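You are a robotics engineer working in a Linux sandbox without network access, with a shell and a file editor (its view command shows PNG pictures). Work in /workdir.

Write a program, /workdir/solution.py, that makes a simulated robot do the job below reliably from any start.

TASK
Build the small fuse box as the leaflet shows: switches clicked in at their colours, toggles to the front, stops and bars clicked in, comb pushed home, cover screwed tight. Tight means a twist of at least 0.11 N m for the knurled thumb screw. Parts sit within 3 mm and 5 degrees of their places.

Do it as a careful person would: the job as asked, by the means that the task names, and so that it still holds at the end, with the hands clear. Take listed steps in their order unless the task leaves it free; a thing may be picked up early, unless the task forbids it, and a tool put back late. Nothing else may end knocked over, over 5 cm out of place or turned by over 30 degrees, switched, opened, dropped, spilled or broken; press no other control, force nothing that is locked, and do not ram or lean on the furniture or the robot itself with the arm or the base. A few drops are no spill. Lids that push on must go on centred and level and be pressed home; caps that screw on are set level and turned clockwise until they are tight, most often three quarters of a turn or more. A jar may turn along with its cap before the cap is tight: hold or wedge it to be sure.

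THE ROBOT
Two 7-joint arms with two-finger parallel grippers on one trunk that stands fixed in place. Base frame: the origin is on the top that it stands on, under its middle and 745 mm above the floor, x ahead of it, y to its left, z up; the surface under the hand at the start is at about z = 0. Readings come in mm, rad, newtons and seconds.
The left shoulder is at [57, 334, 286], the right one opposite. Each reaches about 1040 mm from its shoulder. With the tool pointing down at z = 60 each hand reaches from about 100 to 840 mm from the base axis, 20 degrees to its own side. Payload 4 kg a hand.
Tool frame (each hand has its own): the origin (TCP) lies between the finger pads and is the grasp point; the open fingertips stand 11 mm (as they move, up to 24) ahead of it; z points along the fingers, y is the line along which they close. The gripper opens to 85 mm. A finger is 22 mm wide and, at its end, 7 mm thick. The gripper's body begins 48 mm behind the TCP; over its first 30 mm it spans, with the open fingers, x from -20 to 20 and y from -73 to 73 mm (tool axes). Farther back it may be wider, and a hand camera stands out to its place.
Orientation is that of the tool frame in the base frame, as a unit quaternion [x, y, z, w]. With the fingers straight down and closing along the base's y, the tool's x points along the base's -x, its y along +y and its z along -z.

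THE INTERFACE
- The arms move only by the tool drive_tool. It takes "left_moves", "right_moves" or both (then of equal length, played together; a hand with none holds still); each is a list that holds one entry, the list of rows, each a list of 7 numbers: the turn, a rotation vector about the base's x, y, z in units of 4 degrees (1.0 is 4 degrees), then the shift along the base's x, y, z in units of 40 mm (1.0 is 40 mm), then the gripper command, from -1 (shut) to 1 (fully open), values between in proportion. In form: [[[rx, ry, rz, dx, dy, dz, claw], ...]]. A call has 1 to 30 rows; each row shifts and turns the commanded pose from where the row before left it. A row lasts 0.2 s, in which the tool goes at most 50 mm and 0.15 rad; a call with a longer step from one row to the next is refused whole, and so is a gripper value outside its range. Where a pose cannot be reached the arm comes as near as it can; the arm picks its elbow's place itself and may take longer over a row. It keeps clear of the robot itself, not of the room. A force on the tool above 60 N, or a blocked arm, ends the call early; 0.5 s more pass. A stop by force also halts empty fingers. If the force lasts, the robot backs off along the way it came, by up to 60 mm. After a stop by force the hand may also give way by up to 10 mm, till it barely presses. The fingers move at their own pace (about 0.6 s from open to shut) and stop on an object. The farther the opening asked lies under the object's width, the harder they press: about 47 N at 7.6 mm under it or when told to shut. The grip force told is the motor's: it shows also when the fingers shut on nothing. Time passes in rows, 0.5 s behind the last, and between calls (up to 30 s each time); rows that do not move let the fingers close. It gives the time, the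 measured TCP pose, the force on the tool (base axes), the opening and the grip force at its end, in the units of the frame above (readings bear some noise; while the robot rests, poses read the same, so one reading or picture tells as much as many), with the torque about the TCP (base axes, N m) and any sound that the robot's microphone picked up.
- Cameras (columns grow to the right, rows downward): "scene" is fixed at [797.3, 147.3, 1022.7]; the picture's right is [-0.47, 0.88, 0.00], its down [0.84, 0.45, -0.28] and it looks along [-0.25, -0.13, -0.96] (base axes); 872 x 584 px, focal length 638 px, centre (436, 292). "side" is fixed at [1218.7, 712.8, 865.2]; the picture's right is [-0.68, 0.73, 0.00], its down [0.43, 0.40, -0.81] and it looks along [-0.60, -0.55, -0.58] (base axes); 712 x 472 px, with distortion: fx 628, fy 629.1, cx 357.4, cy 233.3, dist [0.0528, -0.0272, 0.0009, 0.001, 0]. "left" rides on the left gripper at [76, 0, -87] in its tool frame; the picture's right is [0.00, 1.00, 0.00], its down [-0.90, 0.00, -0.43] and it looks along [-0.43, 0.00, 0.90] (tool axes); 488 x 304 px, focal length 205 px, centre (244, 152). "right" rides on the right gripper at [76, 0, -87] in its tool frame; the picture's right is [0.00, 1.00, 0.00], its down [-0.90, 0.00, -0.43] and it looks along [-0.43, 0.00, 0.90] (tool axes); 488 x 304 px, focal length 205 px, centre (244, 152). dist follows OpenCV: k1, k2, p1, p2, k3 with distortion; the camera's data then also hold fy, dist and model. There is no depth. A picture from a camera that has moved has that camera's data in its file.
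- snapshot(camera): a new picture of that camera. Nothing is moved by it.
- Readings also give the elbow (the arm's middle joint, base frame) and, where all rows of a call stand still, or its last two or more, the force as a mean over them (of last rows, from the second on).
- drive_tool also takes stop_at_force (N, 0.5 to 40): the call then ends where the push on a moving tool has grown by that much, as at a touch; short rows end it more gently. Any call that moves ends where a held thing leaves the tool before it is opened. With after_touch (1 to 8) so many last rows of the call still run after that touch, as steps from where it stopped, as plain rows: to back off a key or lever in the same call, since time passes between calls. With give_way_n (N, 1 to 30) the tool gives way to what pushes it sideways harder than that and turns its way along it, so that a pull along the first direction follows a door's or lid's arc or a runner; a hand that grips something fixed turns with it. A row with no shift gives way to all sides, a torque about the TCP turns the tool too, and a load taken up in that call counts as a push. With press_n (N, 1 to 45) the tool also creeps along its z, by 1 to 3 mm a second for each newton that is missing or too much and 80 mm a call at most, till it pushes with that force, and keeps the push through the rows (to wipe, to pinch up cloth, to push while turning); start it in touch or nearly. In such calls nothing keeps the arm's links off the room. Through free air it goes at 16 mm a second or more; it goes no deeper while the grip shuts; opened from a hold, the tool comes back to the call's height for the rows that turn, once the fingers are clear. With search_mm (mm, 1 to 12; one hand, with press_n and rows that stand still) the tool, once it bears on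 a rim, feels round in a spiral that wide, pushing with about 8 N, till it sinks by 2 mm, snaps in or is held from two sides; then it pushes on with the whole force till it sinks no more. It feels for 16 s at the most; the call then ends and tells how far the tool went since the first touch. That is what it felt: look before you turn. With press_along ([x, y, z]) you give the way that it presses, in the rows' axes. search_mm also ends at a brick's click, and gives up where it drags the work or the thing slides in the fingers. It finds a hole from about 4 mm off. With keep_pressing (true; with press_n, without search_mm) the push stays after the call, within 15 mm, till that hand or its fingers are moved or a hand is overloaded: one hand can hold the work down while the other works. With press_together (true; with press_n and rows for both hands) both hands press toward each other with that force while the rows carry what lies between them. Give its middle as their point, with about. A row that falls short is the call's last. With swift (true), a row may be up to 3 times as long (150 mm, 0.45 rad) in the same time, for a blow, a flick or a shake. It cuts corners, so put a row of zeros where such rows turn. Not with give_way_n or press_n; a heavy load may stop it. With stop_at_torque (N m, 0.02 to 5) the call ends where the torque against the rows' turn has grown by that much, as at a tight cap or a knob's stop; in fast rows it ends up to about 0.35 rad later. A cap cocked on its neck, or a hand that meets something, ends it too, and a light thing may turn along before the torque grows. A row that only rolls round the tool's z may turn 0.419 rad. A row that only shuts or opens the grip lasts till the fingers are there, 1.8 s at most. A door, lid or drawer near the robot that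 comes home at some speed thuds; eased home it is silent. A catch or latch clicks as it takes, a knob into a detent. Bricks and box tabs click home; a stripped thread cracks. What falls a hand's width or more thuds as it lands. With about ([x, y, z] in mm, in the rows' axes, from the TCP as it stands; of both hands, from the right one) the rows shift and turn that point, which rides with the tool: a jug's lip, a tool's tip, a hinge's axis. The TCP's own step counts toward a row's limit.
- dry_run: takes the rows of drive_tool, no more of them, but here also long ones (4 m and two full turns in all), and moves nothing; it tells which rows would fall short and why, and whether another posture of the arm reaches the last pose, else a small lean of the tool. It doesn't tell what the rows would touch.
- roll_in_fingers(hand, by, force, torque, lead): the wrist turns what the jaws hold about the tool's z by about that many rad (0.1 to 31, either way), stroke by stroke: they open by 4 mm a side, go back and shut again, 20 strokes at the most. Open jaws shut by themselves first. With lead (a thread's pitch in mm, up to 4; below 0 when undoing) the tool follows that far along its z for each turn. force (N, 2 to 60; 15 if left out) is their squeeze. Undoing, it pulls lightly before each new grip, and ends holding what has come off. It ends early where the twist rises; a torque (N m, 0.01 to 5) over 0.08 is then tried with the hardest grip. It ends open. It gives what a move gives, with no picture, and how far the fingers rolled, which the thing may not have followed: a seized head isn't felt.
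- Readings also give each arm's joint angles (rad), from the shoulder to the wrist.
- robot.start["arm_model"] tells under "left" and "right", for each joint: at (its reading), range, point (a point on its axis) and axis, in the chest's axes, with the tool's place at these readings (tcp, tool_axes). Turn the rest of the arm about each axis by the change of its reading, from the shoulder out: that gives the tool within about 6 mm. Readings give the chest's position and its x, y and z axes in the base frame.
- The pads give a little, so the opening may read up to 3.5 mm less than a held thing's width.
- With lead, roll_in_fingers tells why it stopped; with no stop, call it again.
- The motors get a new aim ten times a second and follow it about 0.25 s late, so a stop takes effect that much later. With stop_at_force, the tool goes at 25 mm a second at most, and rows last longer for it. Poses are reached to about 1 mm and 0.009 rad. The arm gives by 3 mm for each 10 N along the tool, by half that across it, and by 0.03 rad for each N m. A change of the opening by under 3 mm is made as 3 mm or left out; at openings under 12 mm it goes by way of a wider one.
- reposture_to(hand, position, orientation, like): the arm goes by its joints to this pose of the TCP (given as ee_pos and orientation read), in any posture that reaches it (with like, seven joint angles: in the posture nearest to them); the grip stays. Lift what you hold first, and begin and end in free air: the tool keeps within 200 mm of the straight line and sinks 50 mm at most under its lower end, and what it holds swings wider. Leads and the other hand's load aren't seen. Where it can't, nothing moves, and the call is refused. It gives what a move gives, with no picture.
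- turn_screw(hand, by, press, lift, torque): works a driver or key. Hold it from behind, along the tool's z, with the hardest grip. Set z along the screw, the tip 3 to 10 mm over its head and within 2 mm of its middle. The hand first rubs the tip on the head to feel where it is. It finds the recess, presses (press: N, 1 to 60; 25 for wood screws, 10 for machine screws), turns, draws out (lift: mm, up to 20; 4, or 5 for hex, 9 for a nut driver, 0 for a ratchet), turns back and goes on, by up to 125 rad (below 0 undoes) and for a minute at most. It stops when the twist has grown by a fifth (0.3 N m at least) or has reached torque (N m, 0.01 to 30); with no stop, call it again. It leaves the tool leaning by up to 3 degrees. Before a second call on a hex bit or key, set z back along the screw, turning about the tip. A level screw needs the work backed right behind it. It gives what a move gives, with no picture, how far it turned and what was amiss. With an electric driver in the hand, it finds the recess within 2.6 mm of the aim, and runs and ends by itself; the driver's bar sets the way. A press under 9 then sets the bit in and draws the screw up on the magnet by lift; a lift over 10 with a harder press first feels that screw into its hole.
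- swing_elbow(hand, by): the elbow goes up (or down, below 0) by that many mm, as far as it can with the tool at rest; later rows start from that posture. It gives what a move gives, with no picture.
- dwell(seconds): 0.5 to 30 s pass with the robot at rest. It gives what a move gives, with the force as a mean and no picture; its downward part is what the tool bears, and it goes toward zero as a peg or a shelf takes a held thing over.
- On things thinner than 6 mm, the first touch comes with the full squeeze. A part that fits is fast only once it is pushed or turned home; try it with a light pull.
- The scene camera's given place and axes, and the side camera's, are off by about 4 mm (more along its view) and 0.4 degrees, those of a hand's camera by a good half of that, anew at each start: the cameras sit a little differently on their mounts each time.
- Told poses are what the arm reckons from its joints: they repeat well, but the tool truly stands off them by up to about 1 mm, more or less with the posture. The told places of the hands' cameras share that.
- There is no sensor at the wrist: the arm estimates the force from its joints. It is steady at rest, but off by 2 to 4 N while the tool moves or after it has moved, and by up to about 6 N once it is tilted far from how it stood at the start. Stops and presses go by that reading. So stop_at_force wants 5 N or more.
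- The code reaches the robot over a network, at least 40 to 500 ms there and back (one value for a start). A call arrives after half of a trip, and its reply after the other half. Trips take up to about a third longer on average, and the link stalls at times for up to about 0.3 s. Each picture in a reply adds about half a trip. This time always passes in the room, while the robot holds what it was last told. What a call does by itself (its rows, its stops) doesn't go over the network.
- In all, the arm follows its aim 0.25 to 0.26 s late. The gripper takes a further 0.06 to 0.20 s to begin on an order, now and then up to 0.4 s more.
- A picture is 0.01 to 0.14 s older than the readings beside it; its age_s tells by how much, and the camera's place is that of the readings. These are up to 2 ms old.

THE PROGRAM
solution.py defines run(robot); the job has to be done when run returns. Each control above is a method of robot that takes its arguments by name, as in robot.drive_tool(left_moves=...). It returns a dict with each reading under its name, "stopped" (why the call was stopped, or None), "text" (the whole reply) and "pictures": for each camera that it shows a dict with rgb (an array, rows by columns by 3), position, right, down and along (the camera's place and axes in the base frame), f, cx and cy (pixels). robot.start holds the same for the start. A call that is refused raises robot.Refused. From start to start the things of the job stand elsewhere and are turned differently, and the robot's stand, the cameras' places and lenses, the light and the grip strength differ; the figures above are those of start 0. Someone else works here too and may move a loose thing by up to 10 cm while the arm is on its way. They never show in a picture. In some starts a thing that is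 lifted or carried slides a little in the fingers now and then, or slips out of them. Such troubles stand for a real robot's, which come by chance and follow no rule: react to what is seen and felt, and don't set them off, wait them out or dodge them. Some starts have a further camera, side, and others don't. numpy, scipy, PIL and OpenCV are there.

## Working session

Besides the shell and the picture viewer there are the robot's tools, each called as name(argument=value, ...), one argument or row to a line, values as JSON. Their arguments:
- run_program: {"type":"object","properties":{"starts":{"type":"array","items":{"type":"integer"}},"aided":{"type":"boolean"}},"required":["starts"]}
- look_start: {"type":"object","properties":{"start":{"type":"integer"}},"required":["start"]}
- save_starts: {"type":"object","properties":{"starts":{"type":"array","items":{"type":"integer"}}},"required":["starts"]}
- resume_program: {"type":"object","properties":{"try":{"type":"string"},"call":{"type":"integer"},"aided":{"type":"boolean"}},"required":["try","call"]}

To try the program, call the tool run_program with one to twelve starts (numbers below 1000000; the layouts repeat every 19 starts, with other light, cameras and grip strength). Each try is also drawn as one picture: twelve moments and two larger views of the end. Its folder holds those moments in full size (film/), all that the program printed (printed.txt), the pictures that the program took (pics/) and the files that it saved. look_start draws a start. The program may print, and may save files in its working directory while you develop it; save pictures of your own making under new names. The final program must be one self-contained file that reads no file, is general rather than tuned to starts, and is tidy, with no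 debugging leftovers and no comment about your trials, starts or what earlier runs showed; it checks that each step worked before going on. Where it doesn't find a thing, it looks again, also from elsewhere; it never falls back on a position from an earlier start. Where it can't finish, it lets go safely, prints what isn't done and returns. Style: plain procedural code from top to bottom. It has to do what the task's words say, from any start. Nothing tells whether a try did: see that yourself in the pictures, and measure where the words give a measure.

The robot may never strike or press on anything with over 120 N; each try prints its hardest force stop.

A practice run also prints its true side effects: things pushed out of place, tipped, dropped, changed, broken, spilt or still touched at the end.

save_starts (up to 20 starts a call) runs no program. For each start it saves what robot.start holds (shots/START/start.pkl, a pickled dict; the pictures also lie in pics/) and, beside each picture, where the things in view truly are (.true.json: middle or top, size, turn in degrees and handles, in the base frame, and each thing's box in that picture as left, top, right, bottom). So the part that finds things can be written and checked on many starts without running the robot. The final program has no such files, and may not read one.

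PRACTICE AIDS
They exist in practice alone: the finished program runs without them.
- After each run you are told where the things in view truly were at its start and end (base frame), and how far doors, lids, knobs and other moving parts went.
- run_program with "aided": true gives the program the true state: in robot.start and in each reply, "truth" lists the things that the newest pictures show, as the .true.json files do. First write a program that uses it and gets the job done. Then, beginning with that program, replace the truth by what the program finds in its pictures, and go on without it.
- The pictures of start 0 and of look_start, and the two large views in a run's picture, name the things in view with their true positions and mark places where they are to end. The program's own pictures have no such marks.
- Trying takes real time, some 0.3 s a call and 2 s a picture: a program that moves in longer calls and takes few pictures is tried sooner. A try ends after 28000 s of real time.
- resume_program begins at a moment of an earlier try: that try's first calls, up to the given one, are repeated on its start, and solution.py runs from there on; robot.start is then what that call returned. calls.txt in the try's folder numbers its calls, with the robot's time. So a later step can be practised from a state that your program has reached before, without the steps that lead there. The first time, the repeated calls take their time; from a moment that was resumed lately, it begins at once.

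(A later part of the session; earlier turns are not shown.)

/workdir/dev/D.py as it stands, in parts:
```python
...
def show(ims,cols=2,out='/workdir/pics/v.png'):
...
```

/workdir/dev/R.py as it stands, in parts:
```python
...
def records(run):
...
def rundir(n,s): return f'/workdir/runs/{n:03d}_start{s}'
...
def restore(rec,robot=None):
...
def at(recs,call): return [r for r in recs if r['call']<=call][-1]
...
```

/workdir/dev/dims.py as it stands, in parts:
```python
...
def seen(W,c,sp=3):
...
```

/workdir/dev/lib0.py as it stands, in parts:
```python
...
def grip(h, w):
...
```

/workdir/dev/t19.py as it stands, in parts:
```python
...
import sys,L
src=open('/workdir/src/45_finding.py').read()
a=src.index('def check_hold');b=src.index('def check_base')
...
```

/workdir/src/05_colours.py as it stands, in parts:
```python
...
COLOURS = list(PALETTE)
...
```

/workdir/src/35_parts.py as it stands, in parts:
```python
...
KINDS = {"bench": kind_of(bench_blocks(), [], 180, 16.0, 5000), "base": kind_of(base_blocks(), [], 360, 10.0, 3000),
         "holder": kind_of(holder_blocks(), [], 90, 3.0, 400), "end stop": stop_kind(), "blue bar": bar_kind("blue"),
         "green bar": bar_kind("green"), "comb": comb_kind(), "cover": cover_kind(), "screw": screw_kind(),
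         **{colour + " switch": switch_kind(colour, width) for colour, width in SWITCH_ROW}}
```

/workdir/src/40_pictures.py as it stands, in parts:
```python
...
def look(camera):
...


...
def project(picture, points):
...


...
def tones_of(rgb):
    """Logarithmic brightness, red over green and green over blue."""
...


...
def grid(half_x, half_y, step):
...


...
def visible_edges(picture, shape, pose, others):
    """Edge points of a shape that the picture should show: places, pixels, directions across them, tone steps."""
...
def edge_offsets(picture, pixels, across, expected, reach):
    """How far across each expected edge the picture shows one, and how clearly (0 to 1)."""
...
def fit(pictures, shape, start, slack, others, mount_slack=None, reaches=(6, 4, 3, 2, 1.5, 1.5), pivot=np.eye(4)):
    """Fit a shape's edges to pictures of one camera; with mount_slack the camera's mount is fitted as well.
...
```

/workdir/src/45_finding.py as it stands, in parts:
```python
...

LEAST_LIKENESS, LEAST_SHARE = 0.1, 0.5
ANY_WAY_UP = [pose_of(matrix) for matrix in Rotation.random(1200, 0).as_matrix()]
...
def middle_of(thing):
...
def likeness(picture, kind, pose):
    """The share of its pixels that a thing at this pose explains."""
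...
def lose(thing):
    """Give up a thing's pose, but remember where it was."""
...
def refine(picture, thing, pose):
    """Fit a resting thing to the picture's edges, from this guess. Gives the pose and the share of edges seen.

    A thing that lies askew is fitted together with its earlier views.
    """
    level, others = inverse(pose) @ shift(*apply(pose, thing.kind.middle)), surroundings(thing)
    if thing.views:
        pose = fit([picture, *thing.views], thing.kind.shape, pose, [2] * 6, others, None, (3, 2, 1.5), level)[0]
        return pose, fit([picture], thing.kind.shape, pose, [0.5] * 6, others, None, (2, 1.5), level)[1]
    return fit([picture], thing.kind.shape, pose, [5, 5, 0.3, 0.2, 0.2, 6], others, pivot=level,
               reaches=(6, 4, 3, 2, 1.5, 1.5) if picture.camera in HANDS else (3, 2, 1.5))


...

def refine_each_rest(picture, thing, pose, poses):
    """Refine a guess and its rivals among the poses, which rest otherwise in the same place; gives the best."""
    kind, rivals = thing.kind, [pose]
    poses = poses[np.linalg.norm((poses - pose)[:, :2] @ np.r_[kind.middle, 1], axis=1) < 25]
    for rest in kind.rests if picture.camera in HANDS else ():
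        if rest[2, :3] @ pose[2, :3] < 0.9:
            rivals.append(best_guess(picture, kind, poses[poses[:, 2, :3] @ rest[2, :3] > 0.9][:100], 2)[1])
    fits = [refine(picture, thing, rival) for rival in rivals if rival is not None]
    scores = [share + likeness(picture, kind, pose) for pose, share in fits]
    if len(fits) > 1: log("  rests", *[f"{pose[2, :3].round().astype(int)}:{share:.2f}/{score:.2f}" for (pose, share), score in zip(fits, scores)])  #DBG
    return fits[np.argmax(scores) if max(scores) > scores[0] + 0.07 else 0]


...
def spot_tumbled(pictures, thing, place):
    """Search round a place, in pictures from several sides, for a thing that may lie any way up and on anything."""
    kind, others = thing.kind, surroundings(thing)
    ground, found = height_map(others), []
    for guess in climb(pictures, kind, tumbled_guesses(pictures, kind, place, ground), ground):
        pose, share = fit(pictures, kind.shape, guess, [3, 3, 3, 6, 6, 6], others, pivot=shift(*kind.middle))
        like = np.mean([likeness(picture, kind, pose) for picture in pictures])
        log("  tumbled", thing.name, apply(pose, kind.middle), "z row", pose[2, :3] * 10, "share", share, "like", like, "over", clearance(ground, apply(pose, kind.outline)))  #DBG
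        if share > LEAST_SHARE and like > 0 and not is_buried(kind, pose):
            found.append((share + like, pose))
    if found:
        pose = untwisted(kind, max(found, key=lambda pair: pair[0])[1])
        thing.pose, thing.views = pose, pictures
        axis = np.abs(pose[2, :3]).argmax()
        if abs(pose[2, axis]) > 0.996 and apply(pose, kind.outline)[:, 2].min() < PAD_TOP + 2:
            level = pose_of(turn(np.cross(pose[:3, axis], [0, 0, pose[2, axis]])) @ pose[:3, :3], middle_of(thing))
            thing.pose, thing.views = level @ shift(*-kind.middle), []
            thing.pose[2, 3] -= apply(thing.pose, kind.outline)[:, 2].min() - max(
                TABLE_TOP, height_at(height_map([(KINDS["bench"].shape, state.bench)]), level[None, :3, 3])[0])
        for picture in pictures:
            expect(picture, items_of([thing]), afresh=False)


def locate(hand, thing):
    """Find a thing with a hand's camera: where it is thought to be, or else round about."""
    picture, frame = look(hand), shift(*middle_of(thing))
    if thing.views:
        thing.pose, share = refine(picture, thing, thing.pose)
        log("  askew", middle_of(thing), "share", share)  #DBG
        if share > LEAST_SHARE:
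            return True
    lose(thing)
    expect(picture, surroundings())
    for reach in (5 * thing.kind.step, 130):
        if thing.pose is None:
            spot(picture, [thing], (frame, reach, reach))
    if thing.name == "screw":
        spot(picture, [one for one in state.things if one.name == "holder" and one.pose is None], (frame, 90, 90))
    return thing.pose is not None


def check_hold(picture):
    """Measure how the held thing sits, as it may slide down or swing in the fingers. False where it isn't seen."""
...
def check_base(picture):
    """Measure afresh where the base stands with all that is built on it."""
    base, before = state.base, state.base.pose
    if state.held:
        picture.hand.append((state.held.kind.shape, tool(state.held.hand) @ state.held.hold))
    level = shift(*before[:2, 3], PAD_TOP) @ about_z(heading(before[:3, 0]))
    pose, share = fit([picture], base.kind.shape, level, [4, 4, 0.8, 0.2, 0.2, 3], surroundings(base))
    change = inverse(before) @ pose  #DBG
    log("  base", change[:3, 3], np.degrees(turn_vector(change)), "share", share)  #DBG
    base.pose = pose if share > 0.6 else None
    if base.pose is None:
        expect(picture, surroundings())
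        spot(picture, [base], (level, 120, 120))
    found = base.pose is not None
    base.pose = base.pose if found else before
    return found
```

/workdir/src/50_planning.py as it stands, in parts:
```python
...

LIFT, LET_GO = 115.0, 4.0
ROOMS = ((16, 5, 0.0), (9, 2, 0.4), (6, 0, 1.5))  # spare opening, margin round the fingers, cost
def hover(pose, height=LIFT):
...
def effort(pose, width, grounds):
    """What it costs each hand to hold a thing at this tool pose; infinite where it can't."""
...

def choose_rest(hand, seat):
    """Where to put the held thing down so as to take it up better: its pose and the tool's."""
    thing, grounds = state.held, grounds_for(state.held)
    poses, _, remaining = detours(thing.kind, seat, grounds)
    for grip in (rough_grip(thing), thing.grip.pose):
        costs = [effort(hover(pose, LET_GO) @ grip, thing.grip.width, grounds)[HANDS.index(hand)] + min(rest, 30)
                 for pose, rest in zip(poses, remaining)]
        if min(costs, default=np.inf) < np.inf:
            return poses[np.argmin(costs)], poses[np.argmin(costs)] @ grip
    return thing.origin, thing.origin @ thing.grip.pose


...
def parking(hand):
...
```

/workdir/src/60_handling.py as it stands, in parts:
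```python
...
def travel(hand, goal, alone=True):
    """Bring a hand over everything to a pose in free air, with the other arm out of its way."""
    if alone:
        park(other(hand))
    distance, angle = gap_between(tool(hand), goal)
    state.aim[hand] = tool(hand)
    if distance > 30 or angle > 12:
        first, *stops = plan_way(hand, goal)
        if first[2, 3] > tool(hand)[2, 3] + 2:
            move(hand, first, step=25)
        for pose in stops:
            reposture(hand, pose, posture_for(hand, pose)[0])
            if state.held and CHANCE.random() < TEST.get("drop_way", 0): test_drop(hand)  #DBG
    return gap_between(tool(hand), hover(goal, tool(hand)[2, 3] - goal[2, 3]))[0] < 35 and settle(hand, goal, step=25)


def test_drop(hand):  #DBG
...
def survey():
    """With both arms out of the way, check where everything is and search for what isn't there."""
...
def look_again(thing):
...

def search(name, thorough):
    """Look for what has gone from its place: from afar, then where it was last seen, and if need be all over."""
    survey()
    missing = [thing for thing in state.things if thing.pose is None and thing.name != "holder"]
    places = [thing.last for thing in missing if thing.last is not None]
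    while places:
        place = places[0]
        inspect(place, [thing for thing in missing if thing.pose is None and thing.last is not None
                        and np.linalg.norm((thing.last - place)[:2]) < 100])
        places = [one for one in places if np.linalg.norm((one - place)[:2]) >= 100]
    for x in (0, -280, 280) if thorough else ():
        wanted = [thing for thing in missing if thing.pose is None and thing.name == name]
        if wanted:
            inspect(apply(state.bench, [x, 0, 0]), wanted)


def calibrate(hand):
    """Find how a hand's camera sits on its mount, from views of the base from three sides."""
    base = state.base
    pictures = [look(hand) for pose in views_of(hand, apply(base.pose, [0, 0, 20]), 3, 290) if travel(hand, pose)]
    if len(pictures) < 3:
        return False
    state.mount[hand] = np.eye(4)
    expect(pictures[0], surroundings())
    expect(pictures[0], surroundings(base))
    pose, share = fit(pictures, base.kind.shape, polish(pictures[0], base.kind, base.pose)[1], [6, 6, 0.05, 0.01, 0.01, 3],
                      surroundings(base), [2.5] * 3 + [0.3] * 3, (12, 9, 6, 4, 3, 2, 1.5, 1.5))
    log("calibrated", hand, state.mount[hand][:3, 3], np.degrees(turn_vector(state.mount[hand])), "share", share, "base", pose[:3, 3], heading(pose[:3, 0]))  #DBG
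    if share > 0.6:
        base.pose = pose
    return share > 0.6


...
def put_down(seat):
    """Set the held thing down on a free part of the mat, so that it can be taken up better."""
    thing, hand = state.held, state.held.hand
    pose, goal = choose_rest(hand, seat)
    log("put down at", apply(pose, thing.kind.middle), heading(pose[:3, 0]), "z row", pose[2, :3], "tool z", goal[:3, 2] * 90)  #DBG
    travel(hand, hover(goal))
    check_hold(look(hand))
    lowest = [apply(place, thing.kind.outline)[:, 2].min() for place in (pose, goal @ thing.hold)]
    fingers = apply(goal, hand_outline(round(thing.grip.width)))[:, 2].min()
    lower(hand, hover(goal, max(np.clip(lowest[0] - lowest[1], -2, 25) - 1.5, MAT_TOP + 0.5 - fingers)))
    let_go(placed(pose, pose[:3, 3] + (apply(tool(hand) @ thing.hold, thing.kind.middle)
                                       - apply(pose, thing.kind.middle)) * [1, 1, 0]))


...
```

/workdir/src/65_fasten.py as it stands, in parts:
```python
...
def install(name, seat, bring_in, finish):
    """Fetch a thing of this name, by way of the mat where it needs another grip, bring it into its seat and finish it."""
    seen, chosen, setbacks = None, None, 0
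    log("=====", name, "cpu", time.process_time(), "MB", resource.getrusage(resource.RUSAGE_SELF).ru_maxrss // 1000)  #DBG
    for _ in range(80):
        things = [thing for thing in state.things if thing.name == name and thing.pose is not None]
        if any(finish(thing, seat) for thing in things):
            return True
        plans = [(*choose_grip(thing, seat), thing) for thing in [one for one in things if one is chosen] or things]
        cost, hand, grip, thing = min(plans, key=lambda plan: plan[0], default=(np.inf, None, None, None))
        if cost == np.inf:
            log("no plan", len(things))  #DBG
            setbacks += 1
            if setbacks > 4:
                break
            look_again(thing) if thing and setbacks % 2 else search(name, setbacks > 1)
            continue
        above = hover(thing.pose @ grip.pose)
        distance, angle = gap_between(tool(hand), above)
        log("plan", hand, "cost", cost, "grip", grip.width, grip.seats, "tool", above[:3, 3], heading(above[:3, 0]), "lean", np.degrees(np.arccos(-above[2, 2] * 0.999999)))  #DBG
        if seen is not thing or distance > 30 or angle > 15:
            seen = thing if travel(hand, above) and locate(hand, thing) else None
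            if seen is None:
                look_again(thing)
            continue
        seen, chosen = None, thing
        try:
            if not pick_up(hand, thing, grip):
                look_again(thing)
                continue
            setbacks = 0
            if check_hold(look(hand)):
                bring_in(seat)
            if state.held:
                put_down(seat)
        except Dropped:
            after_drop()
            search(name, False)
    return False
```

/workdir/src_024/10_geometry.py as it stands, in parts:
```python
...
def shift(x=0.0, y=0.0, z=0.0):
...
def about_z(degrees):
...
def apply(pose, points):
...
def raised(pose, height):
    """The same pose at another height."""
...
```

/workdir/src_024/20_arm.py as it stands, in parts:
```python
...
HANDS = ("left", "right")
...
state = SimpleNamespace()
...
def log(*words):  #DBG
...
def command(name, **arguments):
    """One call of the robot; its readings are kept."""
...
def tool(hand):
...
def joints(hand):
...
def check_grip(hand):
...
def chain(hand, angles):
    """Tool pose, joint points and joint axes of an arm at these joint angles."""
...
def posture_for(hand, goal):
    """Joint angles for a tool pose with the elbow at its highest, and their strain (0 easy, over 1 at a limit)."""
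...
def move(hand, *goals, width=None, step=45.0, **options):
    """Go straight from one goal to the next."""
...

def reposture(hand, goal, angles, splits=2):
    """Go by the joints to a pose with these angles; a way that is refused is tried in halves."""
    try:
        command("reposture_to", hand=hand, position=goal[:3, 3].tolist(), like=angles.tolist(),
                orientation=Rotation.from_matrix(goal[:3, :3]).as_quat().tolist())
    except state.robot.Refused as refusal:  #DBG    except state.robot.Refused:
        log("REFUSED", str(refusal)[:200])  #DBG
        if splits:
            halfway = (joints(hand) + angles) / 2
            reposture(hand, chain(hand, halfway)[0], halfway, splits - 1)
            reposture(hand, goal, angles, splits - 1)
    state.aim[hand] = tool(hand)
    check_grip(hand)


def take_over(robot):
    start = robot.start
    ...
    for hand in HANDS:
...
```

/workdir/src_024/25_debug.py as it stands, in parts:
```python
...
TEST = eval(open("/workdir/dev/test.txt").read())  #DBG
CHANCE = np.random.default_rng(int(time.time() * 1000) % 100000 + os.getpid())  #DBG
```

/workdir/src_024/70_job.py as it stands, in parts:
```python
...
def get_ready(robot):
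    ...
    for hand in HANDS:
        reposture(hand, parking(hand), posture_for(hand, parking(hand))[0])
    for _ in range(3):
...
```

```bash
cd /workdir && cat src/05_colours.py | head -14 && python - <<'E'
def sub(f,a,b,n=1):
    s=open('src/'+f).read(); assert s.count(a)>=1,(f,a); open('src/'+f,'w').write(s.replace(a,b) if n==0 else s.replace(a,b,n))
s=open('src/20_arm.py').read()
a=s.index('def reposture(');b=s.index('def take_over(')
s=s[:a]+'''def reposture(hand, goal):
    """Go by the joints to a pose, in shorter legs where a way is refused. False where it can't be done."""
    start, end, done, leg = joints(hand), posture_for(hand, goal)[0], 0.0, 1.0
    while end is not None and done < 1 and leg > 0.05:
        part = min(done + leg, 1)
        angles = start + part * (end - start)
        pose = goal if part == 1 else chain(hand, angles)[0]
        try:
            command("reposture_to", hand=hand, position=pose[:3, 3].tolist(), like=angles.tolist(),
                    orientation=Rotation.from_matrix(pose[:3, :3]).as_quat().tolist())
            done = part
        except state.robot.Refused:
            state.calls -= 1; log("REFUSED", done, part)  #DBG
            leg = (part - done) / 2
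        state.aim[hand] = tool(hand)
        check_grip(hand)
    return done == 1


'''+s[b:]
open('src/20_arm.py','w').write(s)
sub('70_job.py','reposture(hand, parking(hand), posture_for(hand, parking(hand))[0])','reposture(hand, parking(hand))')
sub('60_handling.py','''        for pose in stops:
            reposture(hand, pose, posture_for(hand, pose)[0])
            if state.held and CHANCE.random() < TEST.get("drop_way", 0): test_drop(hand)  #DBG
''','''        if not all(reposture(hand, pose) for pose in stops):
            log("  STRAIGHT WAY")  #DBG
            move(hand, raised(tool(hand), OVER_ALL), raised(goal, OVER_ALL), step=25)
        if state.held and CHANCE.random() < TEST.get("drop_way", 0): test_drop(hand)  #DBG
''')
sub('50_planning.py','LIFT, LET_GO = 115.0, 4.0','LIFT, LET_GO, OVER_ALL = 115.0, 4.0, 260.0')
sub('60_handling.py','''    travel(hand, hover(goal))
    check_hold(look(hand))
''','''    if not travel(hand, hover(goal)):
        goal = raised(tool(hand), goal[2, 3])
    check_hold(look(hand))
''')
sub('50_planning.py','''        costs = [effort(hover(pose, LET_GO) @ grip, thing.grip.width, grounds)[HANDS.index(hand)] + min(rest, 30)
                 for pose, rest in zip(poses, remaining)]
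''','''        costs = [effort(hover(pose, LET_GO) @ grip, thing.grip.width, grounds)[HANDS.index(hand)] + min(rest, 30)
                 + 0.05 * joint_travel(hand, hover(pose) @ grip) for pose, rest in zip(poses, remaining)]
''')
sub('50_planning.py','''def choose_rest(hand, seat):''','''def joint_travel(hand, goal):
    angles = posture_for(hand, goal)[0]
    return np.inf if angles is None else np.abs(angles - joints(hand)).sum()


def choose_rest(hand, seat):''')
sub('45_finding.py','''def refine_each_rest(''','''def lacks_holder(picture, kind, pose):
    """Whether this would be a screw standing on its tip, with no wood of a holder to be seen round it."""
    if kind is not KINDS["screw"] or pose[2, 2] < 0.9:
        return False
    pixels = project(picture, apply(pose, KINDS["holder"].surface.places)).astype(int).clip(0, picture.size - 1)
    wood = picture.misfit[COLOURS.index("wood")::len(COLOURS), pixels @ [1, picture.size[0]]].min(axis=0)
    log("   wood", np.mean(wood < 40), np.mean(wood < 60))  #DBG
    return np.mean(wood < 50) < 0.15


def refine_each_rest(''')
sub('45_finding.py','scores = [share + likeness(picture, kind, pose) for pose, share in fits]','scores = [share + likeness(picture, kind, pose) - 0.5 * lacks_holder(picture, kind, pose) for pose, share in fits]')
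sub('45_finding.py','''    if thing.views:
        pose = fit([picture, *thing.views]''','''    if thing.views and np.abs(pose[2, :3]).max() < 0.99999:
        pose = fit([picture, *thing.views]''')
sub('45_finding.py','thing.pose, thing.views = level @ shift(*-kind.middle), []','thing.pose = level @ shift(*-kind.middle)')
E
cat dev/t16.py
```

```text
# Colours of top faces, as logarithms relative to the mat: brightness, red over green, green over blue;
# then how much each of the three varies. Side faces are darker and paler.
PALETTE = {
    "mat": (0.0, 0.0, 0.0, 0.28, 0.04, 0.045),
    "pad": (-0.35, -0.43, -0.16, 0.28, 0.06, 0.04),
    "table": (0.45, -0.055, 0.02, 0.22, 0.04, 0.05),
    "white": (0.91, -0.2, -0.21, 0.25, 0.05, 0.05),
    "grey": (0.68, -0.19, -0.2, 0.27, 0.05, 0.05),
    "steel": (0.7, -0.22, -0.24, 0.35, 0.045, 0.045),
    "slate": (0.04, -0.19, -0.22, 0.27, 0.06, 0.06),
    "dark": (-0.3, -0.18, -0.22, 0.35, 0.06, 0.06),
    "red": (0.1, 0.75, -0.17, 0.3, 0.3, 0.07),
    "orange": (0.33, 0.33, 0.35, 0.3, 0.12, 0.28),
    "yellow": (0.48, -0.02, 0.8, 0.25, 0.06, 0.38),
# re-run locate on all 'spot' pictures of a run; print those where the rest changes, and all screws
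from R import *
import re,sys
run=int(sys.argv[1]);out=[]
def log(*w): out.append(" ".join(f"{x:.2f}" if isinstance(x,(float,np.floating)) else str(np.round(x)) if isinstance(x,np.ndarray) else str(x) for x in w))
L.log=log
for s in map(int,sys.argv[2:]):
    lines=open(rundir(run,s)+'/log.txt').read().split('\n')
    recs=records(rundir(run,s));print('##',s);seen=set()
    for l in lines:
        m=re.match(r'\[(\d+) \d+\] +spot (left|right) ([a-z ]+) \[',l)
        if not m or m[1] in seen or 'switch' in m[3] and len(seen)%4: 
            if m: seen.add(m[1])
            continue
        seen.add(m[1]);c=int(m[1]);p=restore(at(recs,c));out.clear()
        t=min([t for t in state.things if t.name==m[3] and t.pose is not None],key=lambda t:np.linalg.norm((middle_of(t)-tool(p.camera)[:3,3])[:2]))
        L.look=lambda h:p;t0=time.process_time()
        locate(p.camera,t)
        print(c,m[3],re.search(r'up (\S+)',l)[1],'->',t.pose[2,:3].round() if t.pose is not None else None,[o[7:] for o in out if 'rests' in o][:1],round(time.process_time()-t0,1))
```

```bash
cd /workdir/dev && cat > t22.py <<'E'
from R import *
import re,sys
out=[]
def log(*w): out.append(" ".join(f"{x:.2f}" if isinstance(x,(float,np.floating)) else str(np.round(x)) if isinstance(x,np.ndarray) else str(x) for x in w))
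L.log=log
for run,s in eval(sys.argv[1]):
    lines=open(rundir(run,s)+'/log.txt').read().split('\n')
    recs=records(rundir(run,s));seen=[]
    for l in lines:
        m=re.match(r'\[(\d+) \d+\] +spot (left|right) (screw) \[',l)
        if not m or m[1] in seen or len(seen)>4: continue
        seen.append(m[1]);c=int(m[1]);p=restore(at(recs,c));out.clear()
        cand=[t for t in state.things if t.name==m[3] and t.pose is not None]
        if not cand: continue
        t=min(cand,key=lambda t:np.linalg.norm((middle_of(t)-tool(p.camera)[:3,3])[:2]))
        L.look=lambda h:p
        locate(p.camera,t)
        print(run,s,c,t.pose[2,:3].round() if t.pose is not None else None,[o.strip() for o in out if 'rests' in o or 'wood' in o][:2])
E
python t22.py "[(31,2),(27,8),(24,0),(24,1),(24,10),(24,11)]"
```

```text
31 2 672 [-0.  0.  1.] ['wood 0.55 0.61', 'rests [0 0 1]:0.90/1.22 [0 1 0]:0.48/0.83 [ 0  0 -1]:0.78/1.15']
31 2 874 [0. 0. 1.] ['wood 0.48 0.64', 'rests [0 0 1]:0.83/1.25 [0 1 0]:0.44/0.90 [ 0  0 -1]:0.88/1.32']
31 2 879 [ 0. -0. -1.] ['wood 0.59 0.67', 'rests [0 0 1]:0.73/1.06 [0 1 0]:0.48/0.83 [ 0  0 -1]:0.93/1.32']
31 2 884 [-0. -0.  1.] ['wood 0.66 0.73', 'rests [0 0 1]:1.00/1.42 [0 1 0]:0.33/0.73 [ 0  0 -1]:1.00/1.48']
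31 2 889 [ 0.  0. -1.] ['wood 0.57 0.66', 'rests [0 0 1]:0.70/1.07 [0 1 0]:0.46/0.83 [ 0  0 -1]:0.95/1.36']
27 8 574 [-0. -0.  1.] ['wood 0.49 0.57', 'rests [0 0 1]:0.97/1.38 [0 1 0]:0.40/0.83 [ 0  0 -1]:0.30/0.75']
27 8 632 None ['wood 0.36 0.98', 'rests [0 0 1]:0.25/0.45 [0 1 0]:0.25/0.49 [ 0  0 -1]:0.24/0.45']
27 8 651 [-0. -0.  1.] ['wood 0.48 0.62', 'rests [0 0 1]:0.96/1.38 [0 1 0]:0.43/0.86 [ 0  0 -1]:0.32/0.82']
24 0 649 [0. 0. 1.] ['wood 0.57 0.64', 'rests [0 0 1]:0.97/1.23 [0 1 0]:0.38/0.65 [ 0  0 -1]:0.24/0.50']
24 0 654 [0. 1. 0.] ['wood 0.60 0.68', 'rests [0 1 0]:0.83/1.10 [0 0 1]:0.50/0.68 [ 0  0 -1]:0.50/0.73']
24 1 698 [-0.  0.  1.] ['wood 0.52 0.62', 'rests [0 0 1]:1.00/1.30 [0 1 0]:0.49/0.80 [ 0  0 -1]:0.60/0.93']
24 1 754 [-0.  0. -1.] ['wood 0.57 0.64', 'rests [0 1 0]:0.68/0.98 [0 0 1]:0.76/0.95 [ 0  0 -1]:0.89/1.16']
24 10 619 [-0. -0.  1.] ['wood 0.56 0.63', 'rests [0 0 1]:1.00/1.40 [0 1 0]:0.38/0.77 [ 0  0 -1]:0.44/0.90']
24 10 659 [ 0.  1. -0.] ['rests [0 1 0]:0.82/1.05 [ 0  0 -1]:0.58/0.77']
24 10 698 [0. 1. 0.] ['wood 0.64 0.76', 'rests [0 1 0]:0.81/1.13 [0 0 1]:0.50/0.67 [ 0  0 -1]:0.52/0.74']
24 10 702 [ 0.  1. -0.] ['wood 0.61 0.63', 'rests [0 1 0]:0.88/1.07 [0 0 1]:0.60/0.65 [ 0  0 -1]:0.69/0.86']
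24 11 593 [-0.  0.  1.] ['wood 0.57 0.67', 'rests [0 0 1]:1.00/1.26 [0 1 0]:0.38/0.67 [ 0  0 -1]:0.26/0.55']
24 11 596 [0. 0. 1.] ['wood 0.53 0.65', 'rests [0 0 1]:0.90/1.15 [0 1 0]:0.34/0.64 [ 0  0 -1]:0.25/0.40']
```

```bash
cd /workdir && python - <<'E'
s=open('src/45_finding.py').read()
a=s.index('def lacks_holder(');b=s.index('def refine_each_rest(')
s=s[:a]+'''def lacks_holder(picture, kind, pose):
    """Whether this would be a screw standing on its tip, with no holder to be seen round it."""
    if kind is not KINDS["screw"] or pose[2, 2] < 0.9:
        return False
    shares = [fit([picture], KINDS["holder"].shape, pose @ about_z(angle), [1, 1, 0.3, 0.2, 0.2, 8],
                  [(kind.shape, pose)], reaches=(3, 2, 1.5))[1] for angle in range(0, 90, 15)]
    log("   wood", max(shares))  #DBG
    return max(shares) < LEAST_SHARE


'''+s[b:]
open('src/45_finding.py','w').write(s)
E
cd dev; python t22.py "[(31,2),(27,8),(24,0),(24,1),(24,10),(24,11)]" | cut -c1-60
```

```text
31 2 672 [-0. -0. -1.] ['wood 0.45', 'rests [0 0 1]:0.90/0.7
31 2 874 [ 0. -0. -1.] ['wood 0.09', 'rests [0 0 1]:0.83/0.7
31 2 879 [ 0. -0. -1.] ['wood 0.03', 'rests [0 0 1]:0.73/0.5
31 2 884 [ 0. -0. -1.] ['wood 0.20', 'rests [0 0 1]:1.00/0.9
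31 2 889 [ 0.  0. -1.] ['wood 0.02', 'rests [0 0 1]:0.70/0.5
27 8 574 [-0. -0.  1.] ['wood 0.52', 'rests [0 0 1]:0.97/1.3
27 8 632 None ['wood 0.28', 'rests [0 0 1]:0.25/-0.05 [0 1 0
27 8 651 [-0. -0.  1.] ['wood 0.62', 'rests [0 0 1]:0.96/1.3
24 0 649 [0. 0. 1.] ['wood 0.51', 'rests [0 0 1]:0.97/1.23 [
24 0 654 [0. 1. 0.] ['wood 0.18', 'rests [0 1 0]:0.83/1.10 [
24 1 698 [-0. -0. -1.] ['wood 0.47', 'rests [0 0 1]:1.00/0.8
24 1 754 [-0.  0. -1.] ['wood 0.22', 'rests [0 1 0]:0.68/0.9
24 10 619 [-0. -0.  1.] ['wood 0.47', 'rests [0 0 1]:1.00/0.
24 10 659 [ 0.  1. -0.] ['rests [0 1 0]:0.82/1.05 [ 0  0 -1]
24 10 698 [0. 1. 0.] ['wood 0.24', 'rests [0 1 0]:0.81/1.13 
24 10 702 [ 0.  1. -0.] ['wood 0.12', 'rests [0 1 0]:0.88/1.
24 11 593 [-0.  0.  1.] ['wood 0.37', 'rests [0 0 1]:1.00/0.
24 11 596 [0. 0. 1.] ['wood 0.52', 'rests [0 0 1]:0.90/1.15 
```

```bash
cd /workdir/dev && cat > t23.py <<'E'
from R import *
L.log=lambda *a:None
ims=[]
for run,s,c in [(31,2,672),(24,11,593),(31,2,884),(31,2,879)]:
    p=restore(at(records(rundir(run,s)),c));kind=KINDS['screw']
    t=min([t for t in state.things if t.name=='screw' and t.pose is not None],key=lambda t:np.linalg.norm((middle_of(t)-tool(p.camera)[:3,3])[:2]))
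    pose=refine(p,t,shift(*middle_of(t)[:2],9))[0]
    hp_,sh=max([fit([p],KINDS['holder'].shape,pose@about_z(a),[1,1,.3,.2,.2,8],[(kind.shape,pose)],reaches=(3,2,1.5)) for a in range(0,90,15)],key=lambda x:x[1])
    u,v=project(p,apply(pose,kind.middle)[None])[0].astype(int)
    S=5;im=cv2.resize(p.raw,None,fx=S,fy=S,interpolation=cv2.INTER_CUBIC);o=im.copy()
    pl,px,ac,ex=visible_edges(p,KINDS['holder'].shape,hp_,[(kind.shape,pose)]);off,cl=edge_offsets(p,px,ac,ex,2)
    for q,f,k in zip(px,off,cl): cv2.circle(o,(int(q[0]*S),int(q[1]*S)),2,(0,255,0) if k>.15 and abs(f)<.9 else (255,255,0) if k>.15 else (255,0,0),-1)
    for k in (im,o): ims.append(np.pad(k,((200,200),(200,200),(0,0)))[v*S+200-110:v*S+200+110,u*S+200-110:u*S+200+110])
show(ims,4)
E
python t23.py
```

```text
(no output)
```

View /workdir/pics/v.png

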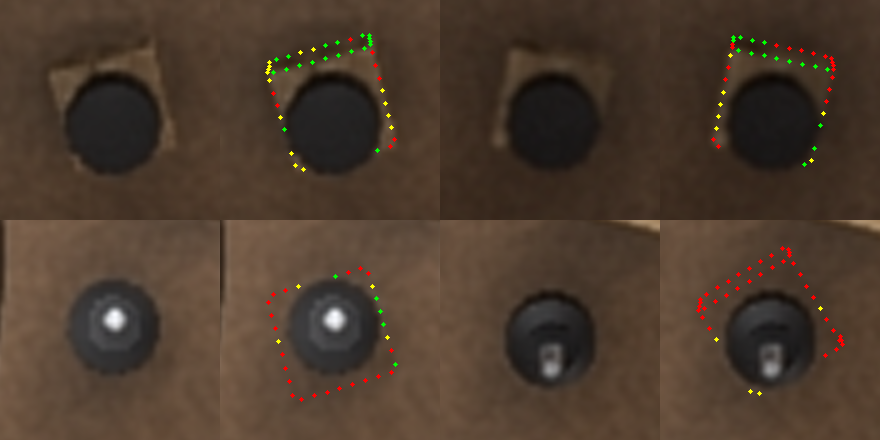

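```bash
cd /workdir && python - <<'E'
s=open('src/45_finding.py').read()
a=s.index('def lacks_holder(');b=s.index('def refine_each_rest(')
s=s[:a]+'''def shows_shank(picture, kind, pose):
    """Whether this would be an upright screw, though something bright stands in the middle of its dark head."""
    if kind is not KINDS["screw"] or pose[2, 2] < 0.9:
        return False
    places = grid(8, 8, 0.5)
    pixels = project(picture, apply(pose @ shift(z=kind.size[2]), places[np.hypot(*places.T) < 8] @ np.eye(2, 3)))
    columns, rows = pixels.astype(int).clip(0, picture.size - 1).T
    usual, brightest = np.percentile(tones_of(picture.rgb[rows, columns])[:, 0], [30, 97])
    log("   wood", brightest - usual)  #DBG
    return brightest - usual > 0.35


'''+s[b:]
s=s.replace('0.5 * lacks_holder(','0.5 * shows_shank(')
open('src/45_finding.py','w').write(s)
E
cd dev; python t22.py "[(31,2),(27,8),(24,0),(24,1),(24,2),(24,10),(24,11)]" | cut -c1-110
```

```text
31 2 672 [-0.  0.  1.] ['wood 0.11', 'rests [0 0 1]:0.90/1.22 [0 1 0]:0.48/0.83 [ 0  0 -1]:0.78/1.15']
31 2 874 [ 0. -0. -1.] ['wood 0.93', 'rests [0 0 1]:0.83/0.75 [0 1 0]:0.44/0.90 [ 0  0 -1]:0.88/1.32']
31 2 879 [ 0. -0. -1.] ['wood 1.08', 'rests [0 0 1]:0.73/0.56 [0 1 0]:0.48/0.83 [ 0  0 -1]:0.93/1.32']
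31 2 884 [ 0. -0. -1.] ['wood 1.15', 'rests [0 0 1]:1.00/0.92 [0 1 0]:0.33/0.73 [ 0  0 -1]:1.00/1.48']
31 2 889 [ 0.  0. -1.] ['wood 1.12', 'rests [0 0 1]:0.70/0.57 [0 1 0]:0.46/0.83 [ 0  0 -1]:0.95/1.36']
27 8 574 [-0. -0.  1.] ['wood 0.08', 'rests [0 0 1]:0.97/1.38 [0 1 0]:0.40/0.83 [ 0  0 -1]:0.30/0.75']
27 8 632 None ['wood 0.13', 'rests [0 0 1]:0.25/0.45 [0 1 0]:0.25/0.49 [ 0  0 -1]:0.24/0.45']
27 8 651 [-0. -0.  1.] ['wood 0.07', 'rests [0 0 1]:0.96/1.38 [0 1 0]:0.43/0.86 [ 0  0 -1]:0.32/0.82']
24 0 649 [0. 0. 1.] ['wood 0.13', 'rests [0 0 1]:0.97/1.23 [0 1 0]:0.38/0.65 [ 0  0 -1]:0.24/0.50']
24 0 654 [0. 1. 0.] ['wood 0.59', 'rests [0 1 0]:0.83/1.10 [0 0 1]:0.50/0.18 [ 0  0 -1]:0.50/0.73']
24 1 698 [-0.  0.  1.] ['wood 0.09', 'rests [0 0 1]:1.00/1.30 [0 1 0]:0.49/0.80 [ 0  0 -1]:0.60/0.93']
24 1 754 [-0.  0. -1.] ['wood 1.12', 'rests [0 1 0]:0.68/0.98 [0 0 1]:0.76/0.45 [ 0  0 -1]:0.89/1.16']
24 2 669 [-0.  0.  1.] ['wood 0.13', 'rests [0 0 1]:0.93/1.23 [0 1 0]:0.40/0.71 [ 0  0 -1]:0.74/1.09']
24 2 722 [ 0. -0. -1.] ['wood 1.08', 'rests [0 0 1]:0.70/0.42 [0 1 0]:0.58/0.89 [ 0  0 -1]:0.81/1.09']
24 10 619 [-0. -0.  1.] ['wood 0.08', 'rests [0 0 1]:1.00/1.40 [0 1 0]:0.38/0.77 [ 0  0 -1]:0.44/0.90']
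24 10 659 [ 0.  1. -0.] ['rests [0 1 0]:0.82/1.05 [ 0  0 -1]:0.58/0.77']
24 10 698 [0. 1. 0.] ['wood 0.61', 'rests [0 1 0]:0.81/1.13 [0 0 1]:0.50/0.17 [ 0  0 -1]:0.52/0.74']
24 10 702 [ 0.  1. -0.] ['wood 0.71', 'rests [0 1 0]:0.88/1.07 [0 0 1]:0.60/0.15 [ 0  0 -1]:0.69/0.86']
24 11 593 [-0.  0.  1.] ['wood 0.11', 'rests [0 0 1]:1.00/1.26 [0 1 0]:0.38/0.67 [ 0  0 -1]:0.26/0.55']
24 11 596 [0. 0. 1.] ['wood 0.12', 'rests [0 0 1]:0.90/1.15 [0 1 0]:0.34/0.64 [ 0  0 -1]:0.25/0.40']
```

```bash
cd /workdir && python - <<'E'
def sub(f,a,b,n=1):
    s=open('src/'+f).read(); assert s.count(a)>=1,(f,a); open('src/'+f,'w').write(s.replace(a,b) if n==0 else s.replace(a,b,n))
sub('45_finding.py','''    log("   wood", brightest - usual)  #DBG\n''','')
sub('45_finding.py','''        log("  askew", middle_of(thing), "share", share)  #DBG
        if share > LEAST_SHARE:''','''        log("  askew", middle_of(thing), "share", share)  #DBG
        if share > SURE_SHARE:''')
sub('45_finding.py','LEAST_LIKENESS, LEAST_SHARE = 0.1, 0.5','LEAST_LIKENESS, LEAST_SHARE, SURE_SHARE = 0.1, 0.5, 0.6')
sub('45_finding.py','pose if share > 0.6 else None','pose if share > SURE_SHARE else None')
sub('60_handling.py','''    if share > 0.6:
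        base.pose = pose
    return share > 0.6''','''    if share > SURE_SHARE:
        base.pose = pose
    return share > SURE_SHARE''')
sub('65_fasten.py','seen, chosen, setbacks = None, None, 0','seen, chosen, looks, setbacks = None, None, 0, 0')
sub('65_fasten.py','''            seen = thing if travel(hand, above) and locate(hand, thing) else None''','''            looks += 1
            seen = thing if looks % 6 and travel(hand, above) and locate(hand, thing) else None''')
sub('65_fasten.py','seen, chosen = None, thing','seen, chosen, looks = None, thing, 0')
sub('65_fasten.py','look_again(thing) if thing and setbacks % 2 else search(name, setbacks > 1)','look_again(thing) if thing and setbacks % 2 else search(name, setbacks)')
sub('65_fasten.py','search(name, False)','search(name, 0)')
sub('60_handling.py','''def search(name, thorough):
    """Look for what has gone from its place: from afar, then where it was last seen, and if need be all over."""
    survey()
''','''def search(name, setbacks):
    """Look for what has gone from its place: from afar, then where it was last seen, and after setbacks all over."""
    survey()
    for thing in state.things:
        if thing.name == name and setbacks > 3:
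            lose(thing)
''')
sub('60_handling.py','if thorough else ()','if setbacks > 1 else ()')
E
echo "{}" > dev/test.txt; python build.py; python dev/lint.py 2>&1 | tail; rm -rf runs/02[5689]_* runs/030_* runs/03[23]_*; df -h /workdir | tail -1
```

```text
1975 lines
unused local hand in choose_seat
unused local grounds in choose_seat
unused local hand in choose_rest
unused local height in plan_way
unused local pressed in starts_thread
unused local axis in starts_thread
unused local chosen in install
undefined resume in run
unused globals ['PAD', '_', 'switch_kind', 'turn_tight']
long lines [1398]
/dev/vda        252G  2.7G   79G   4% /
```

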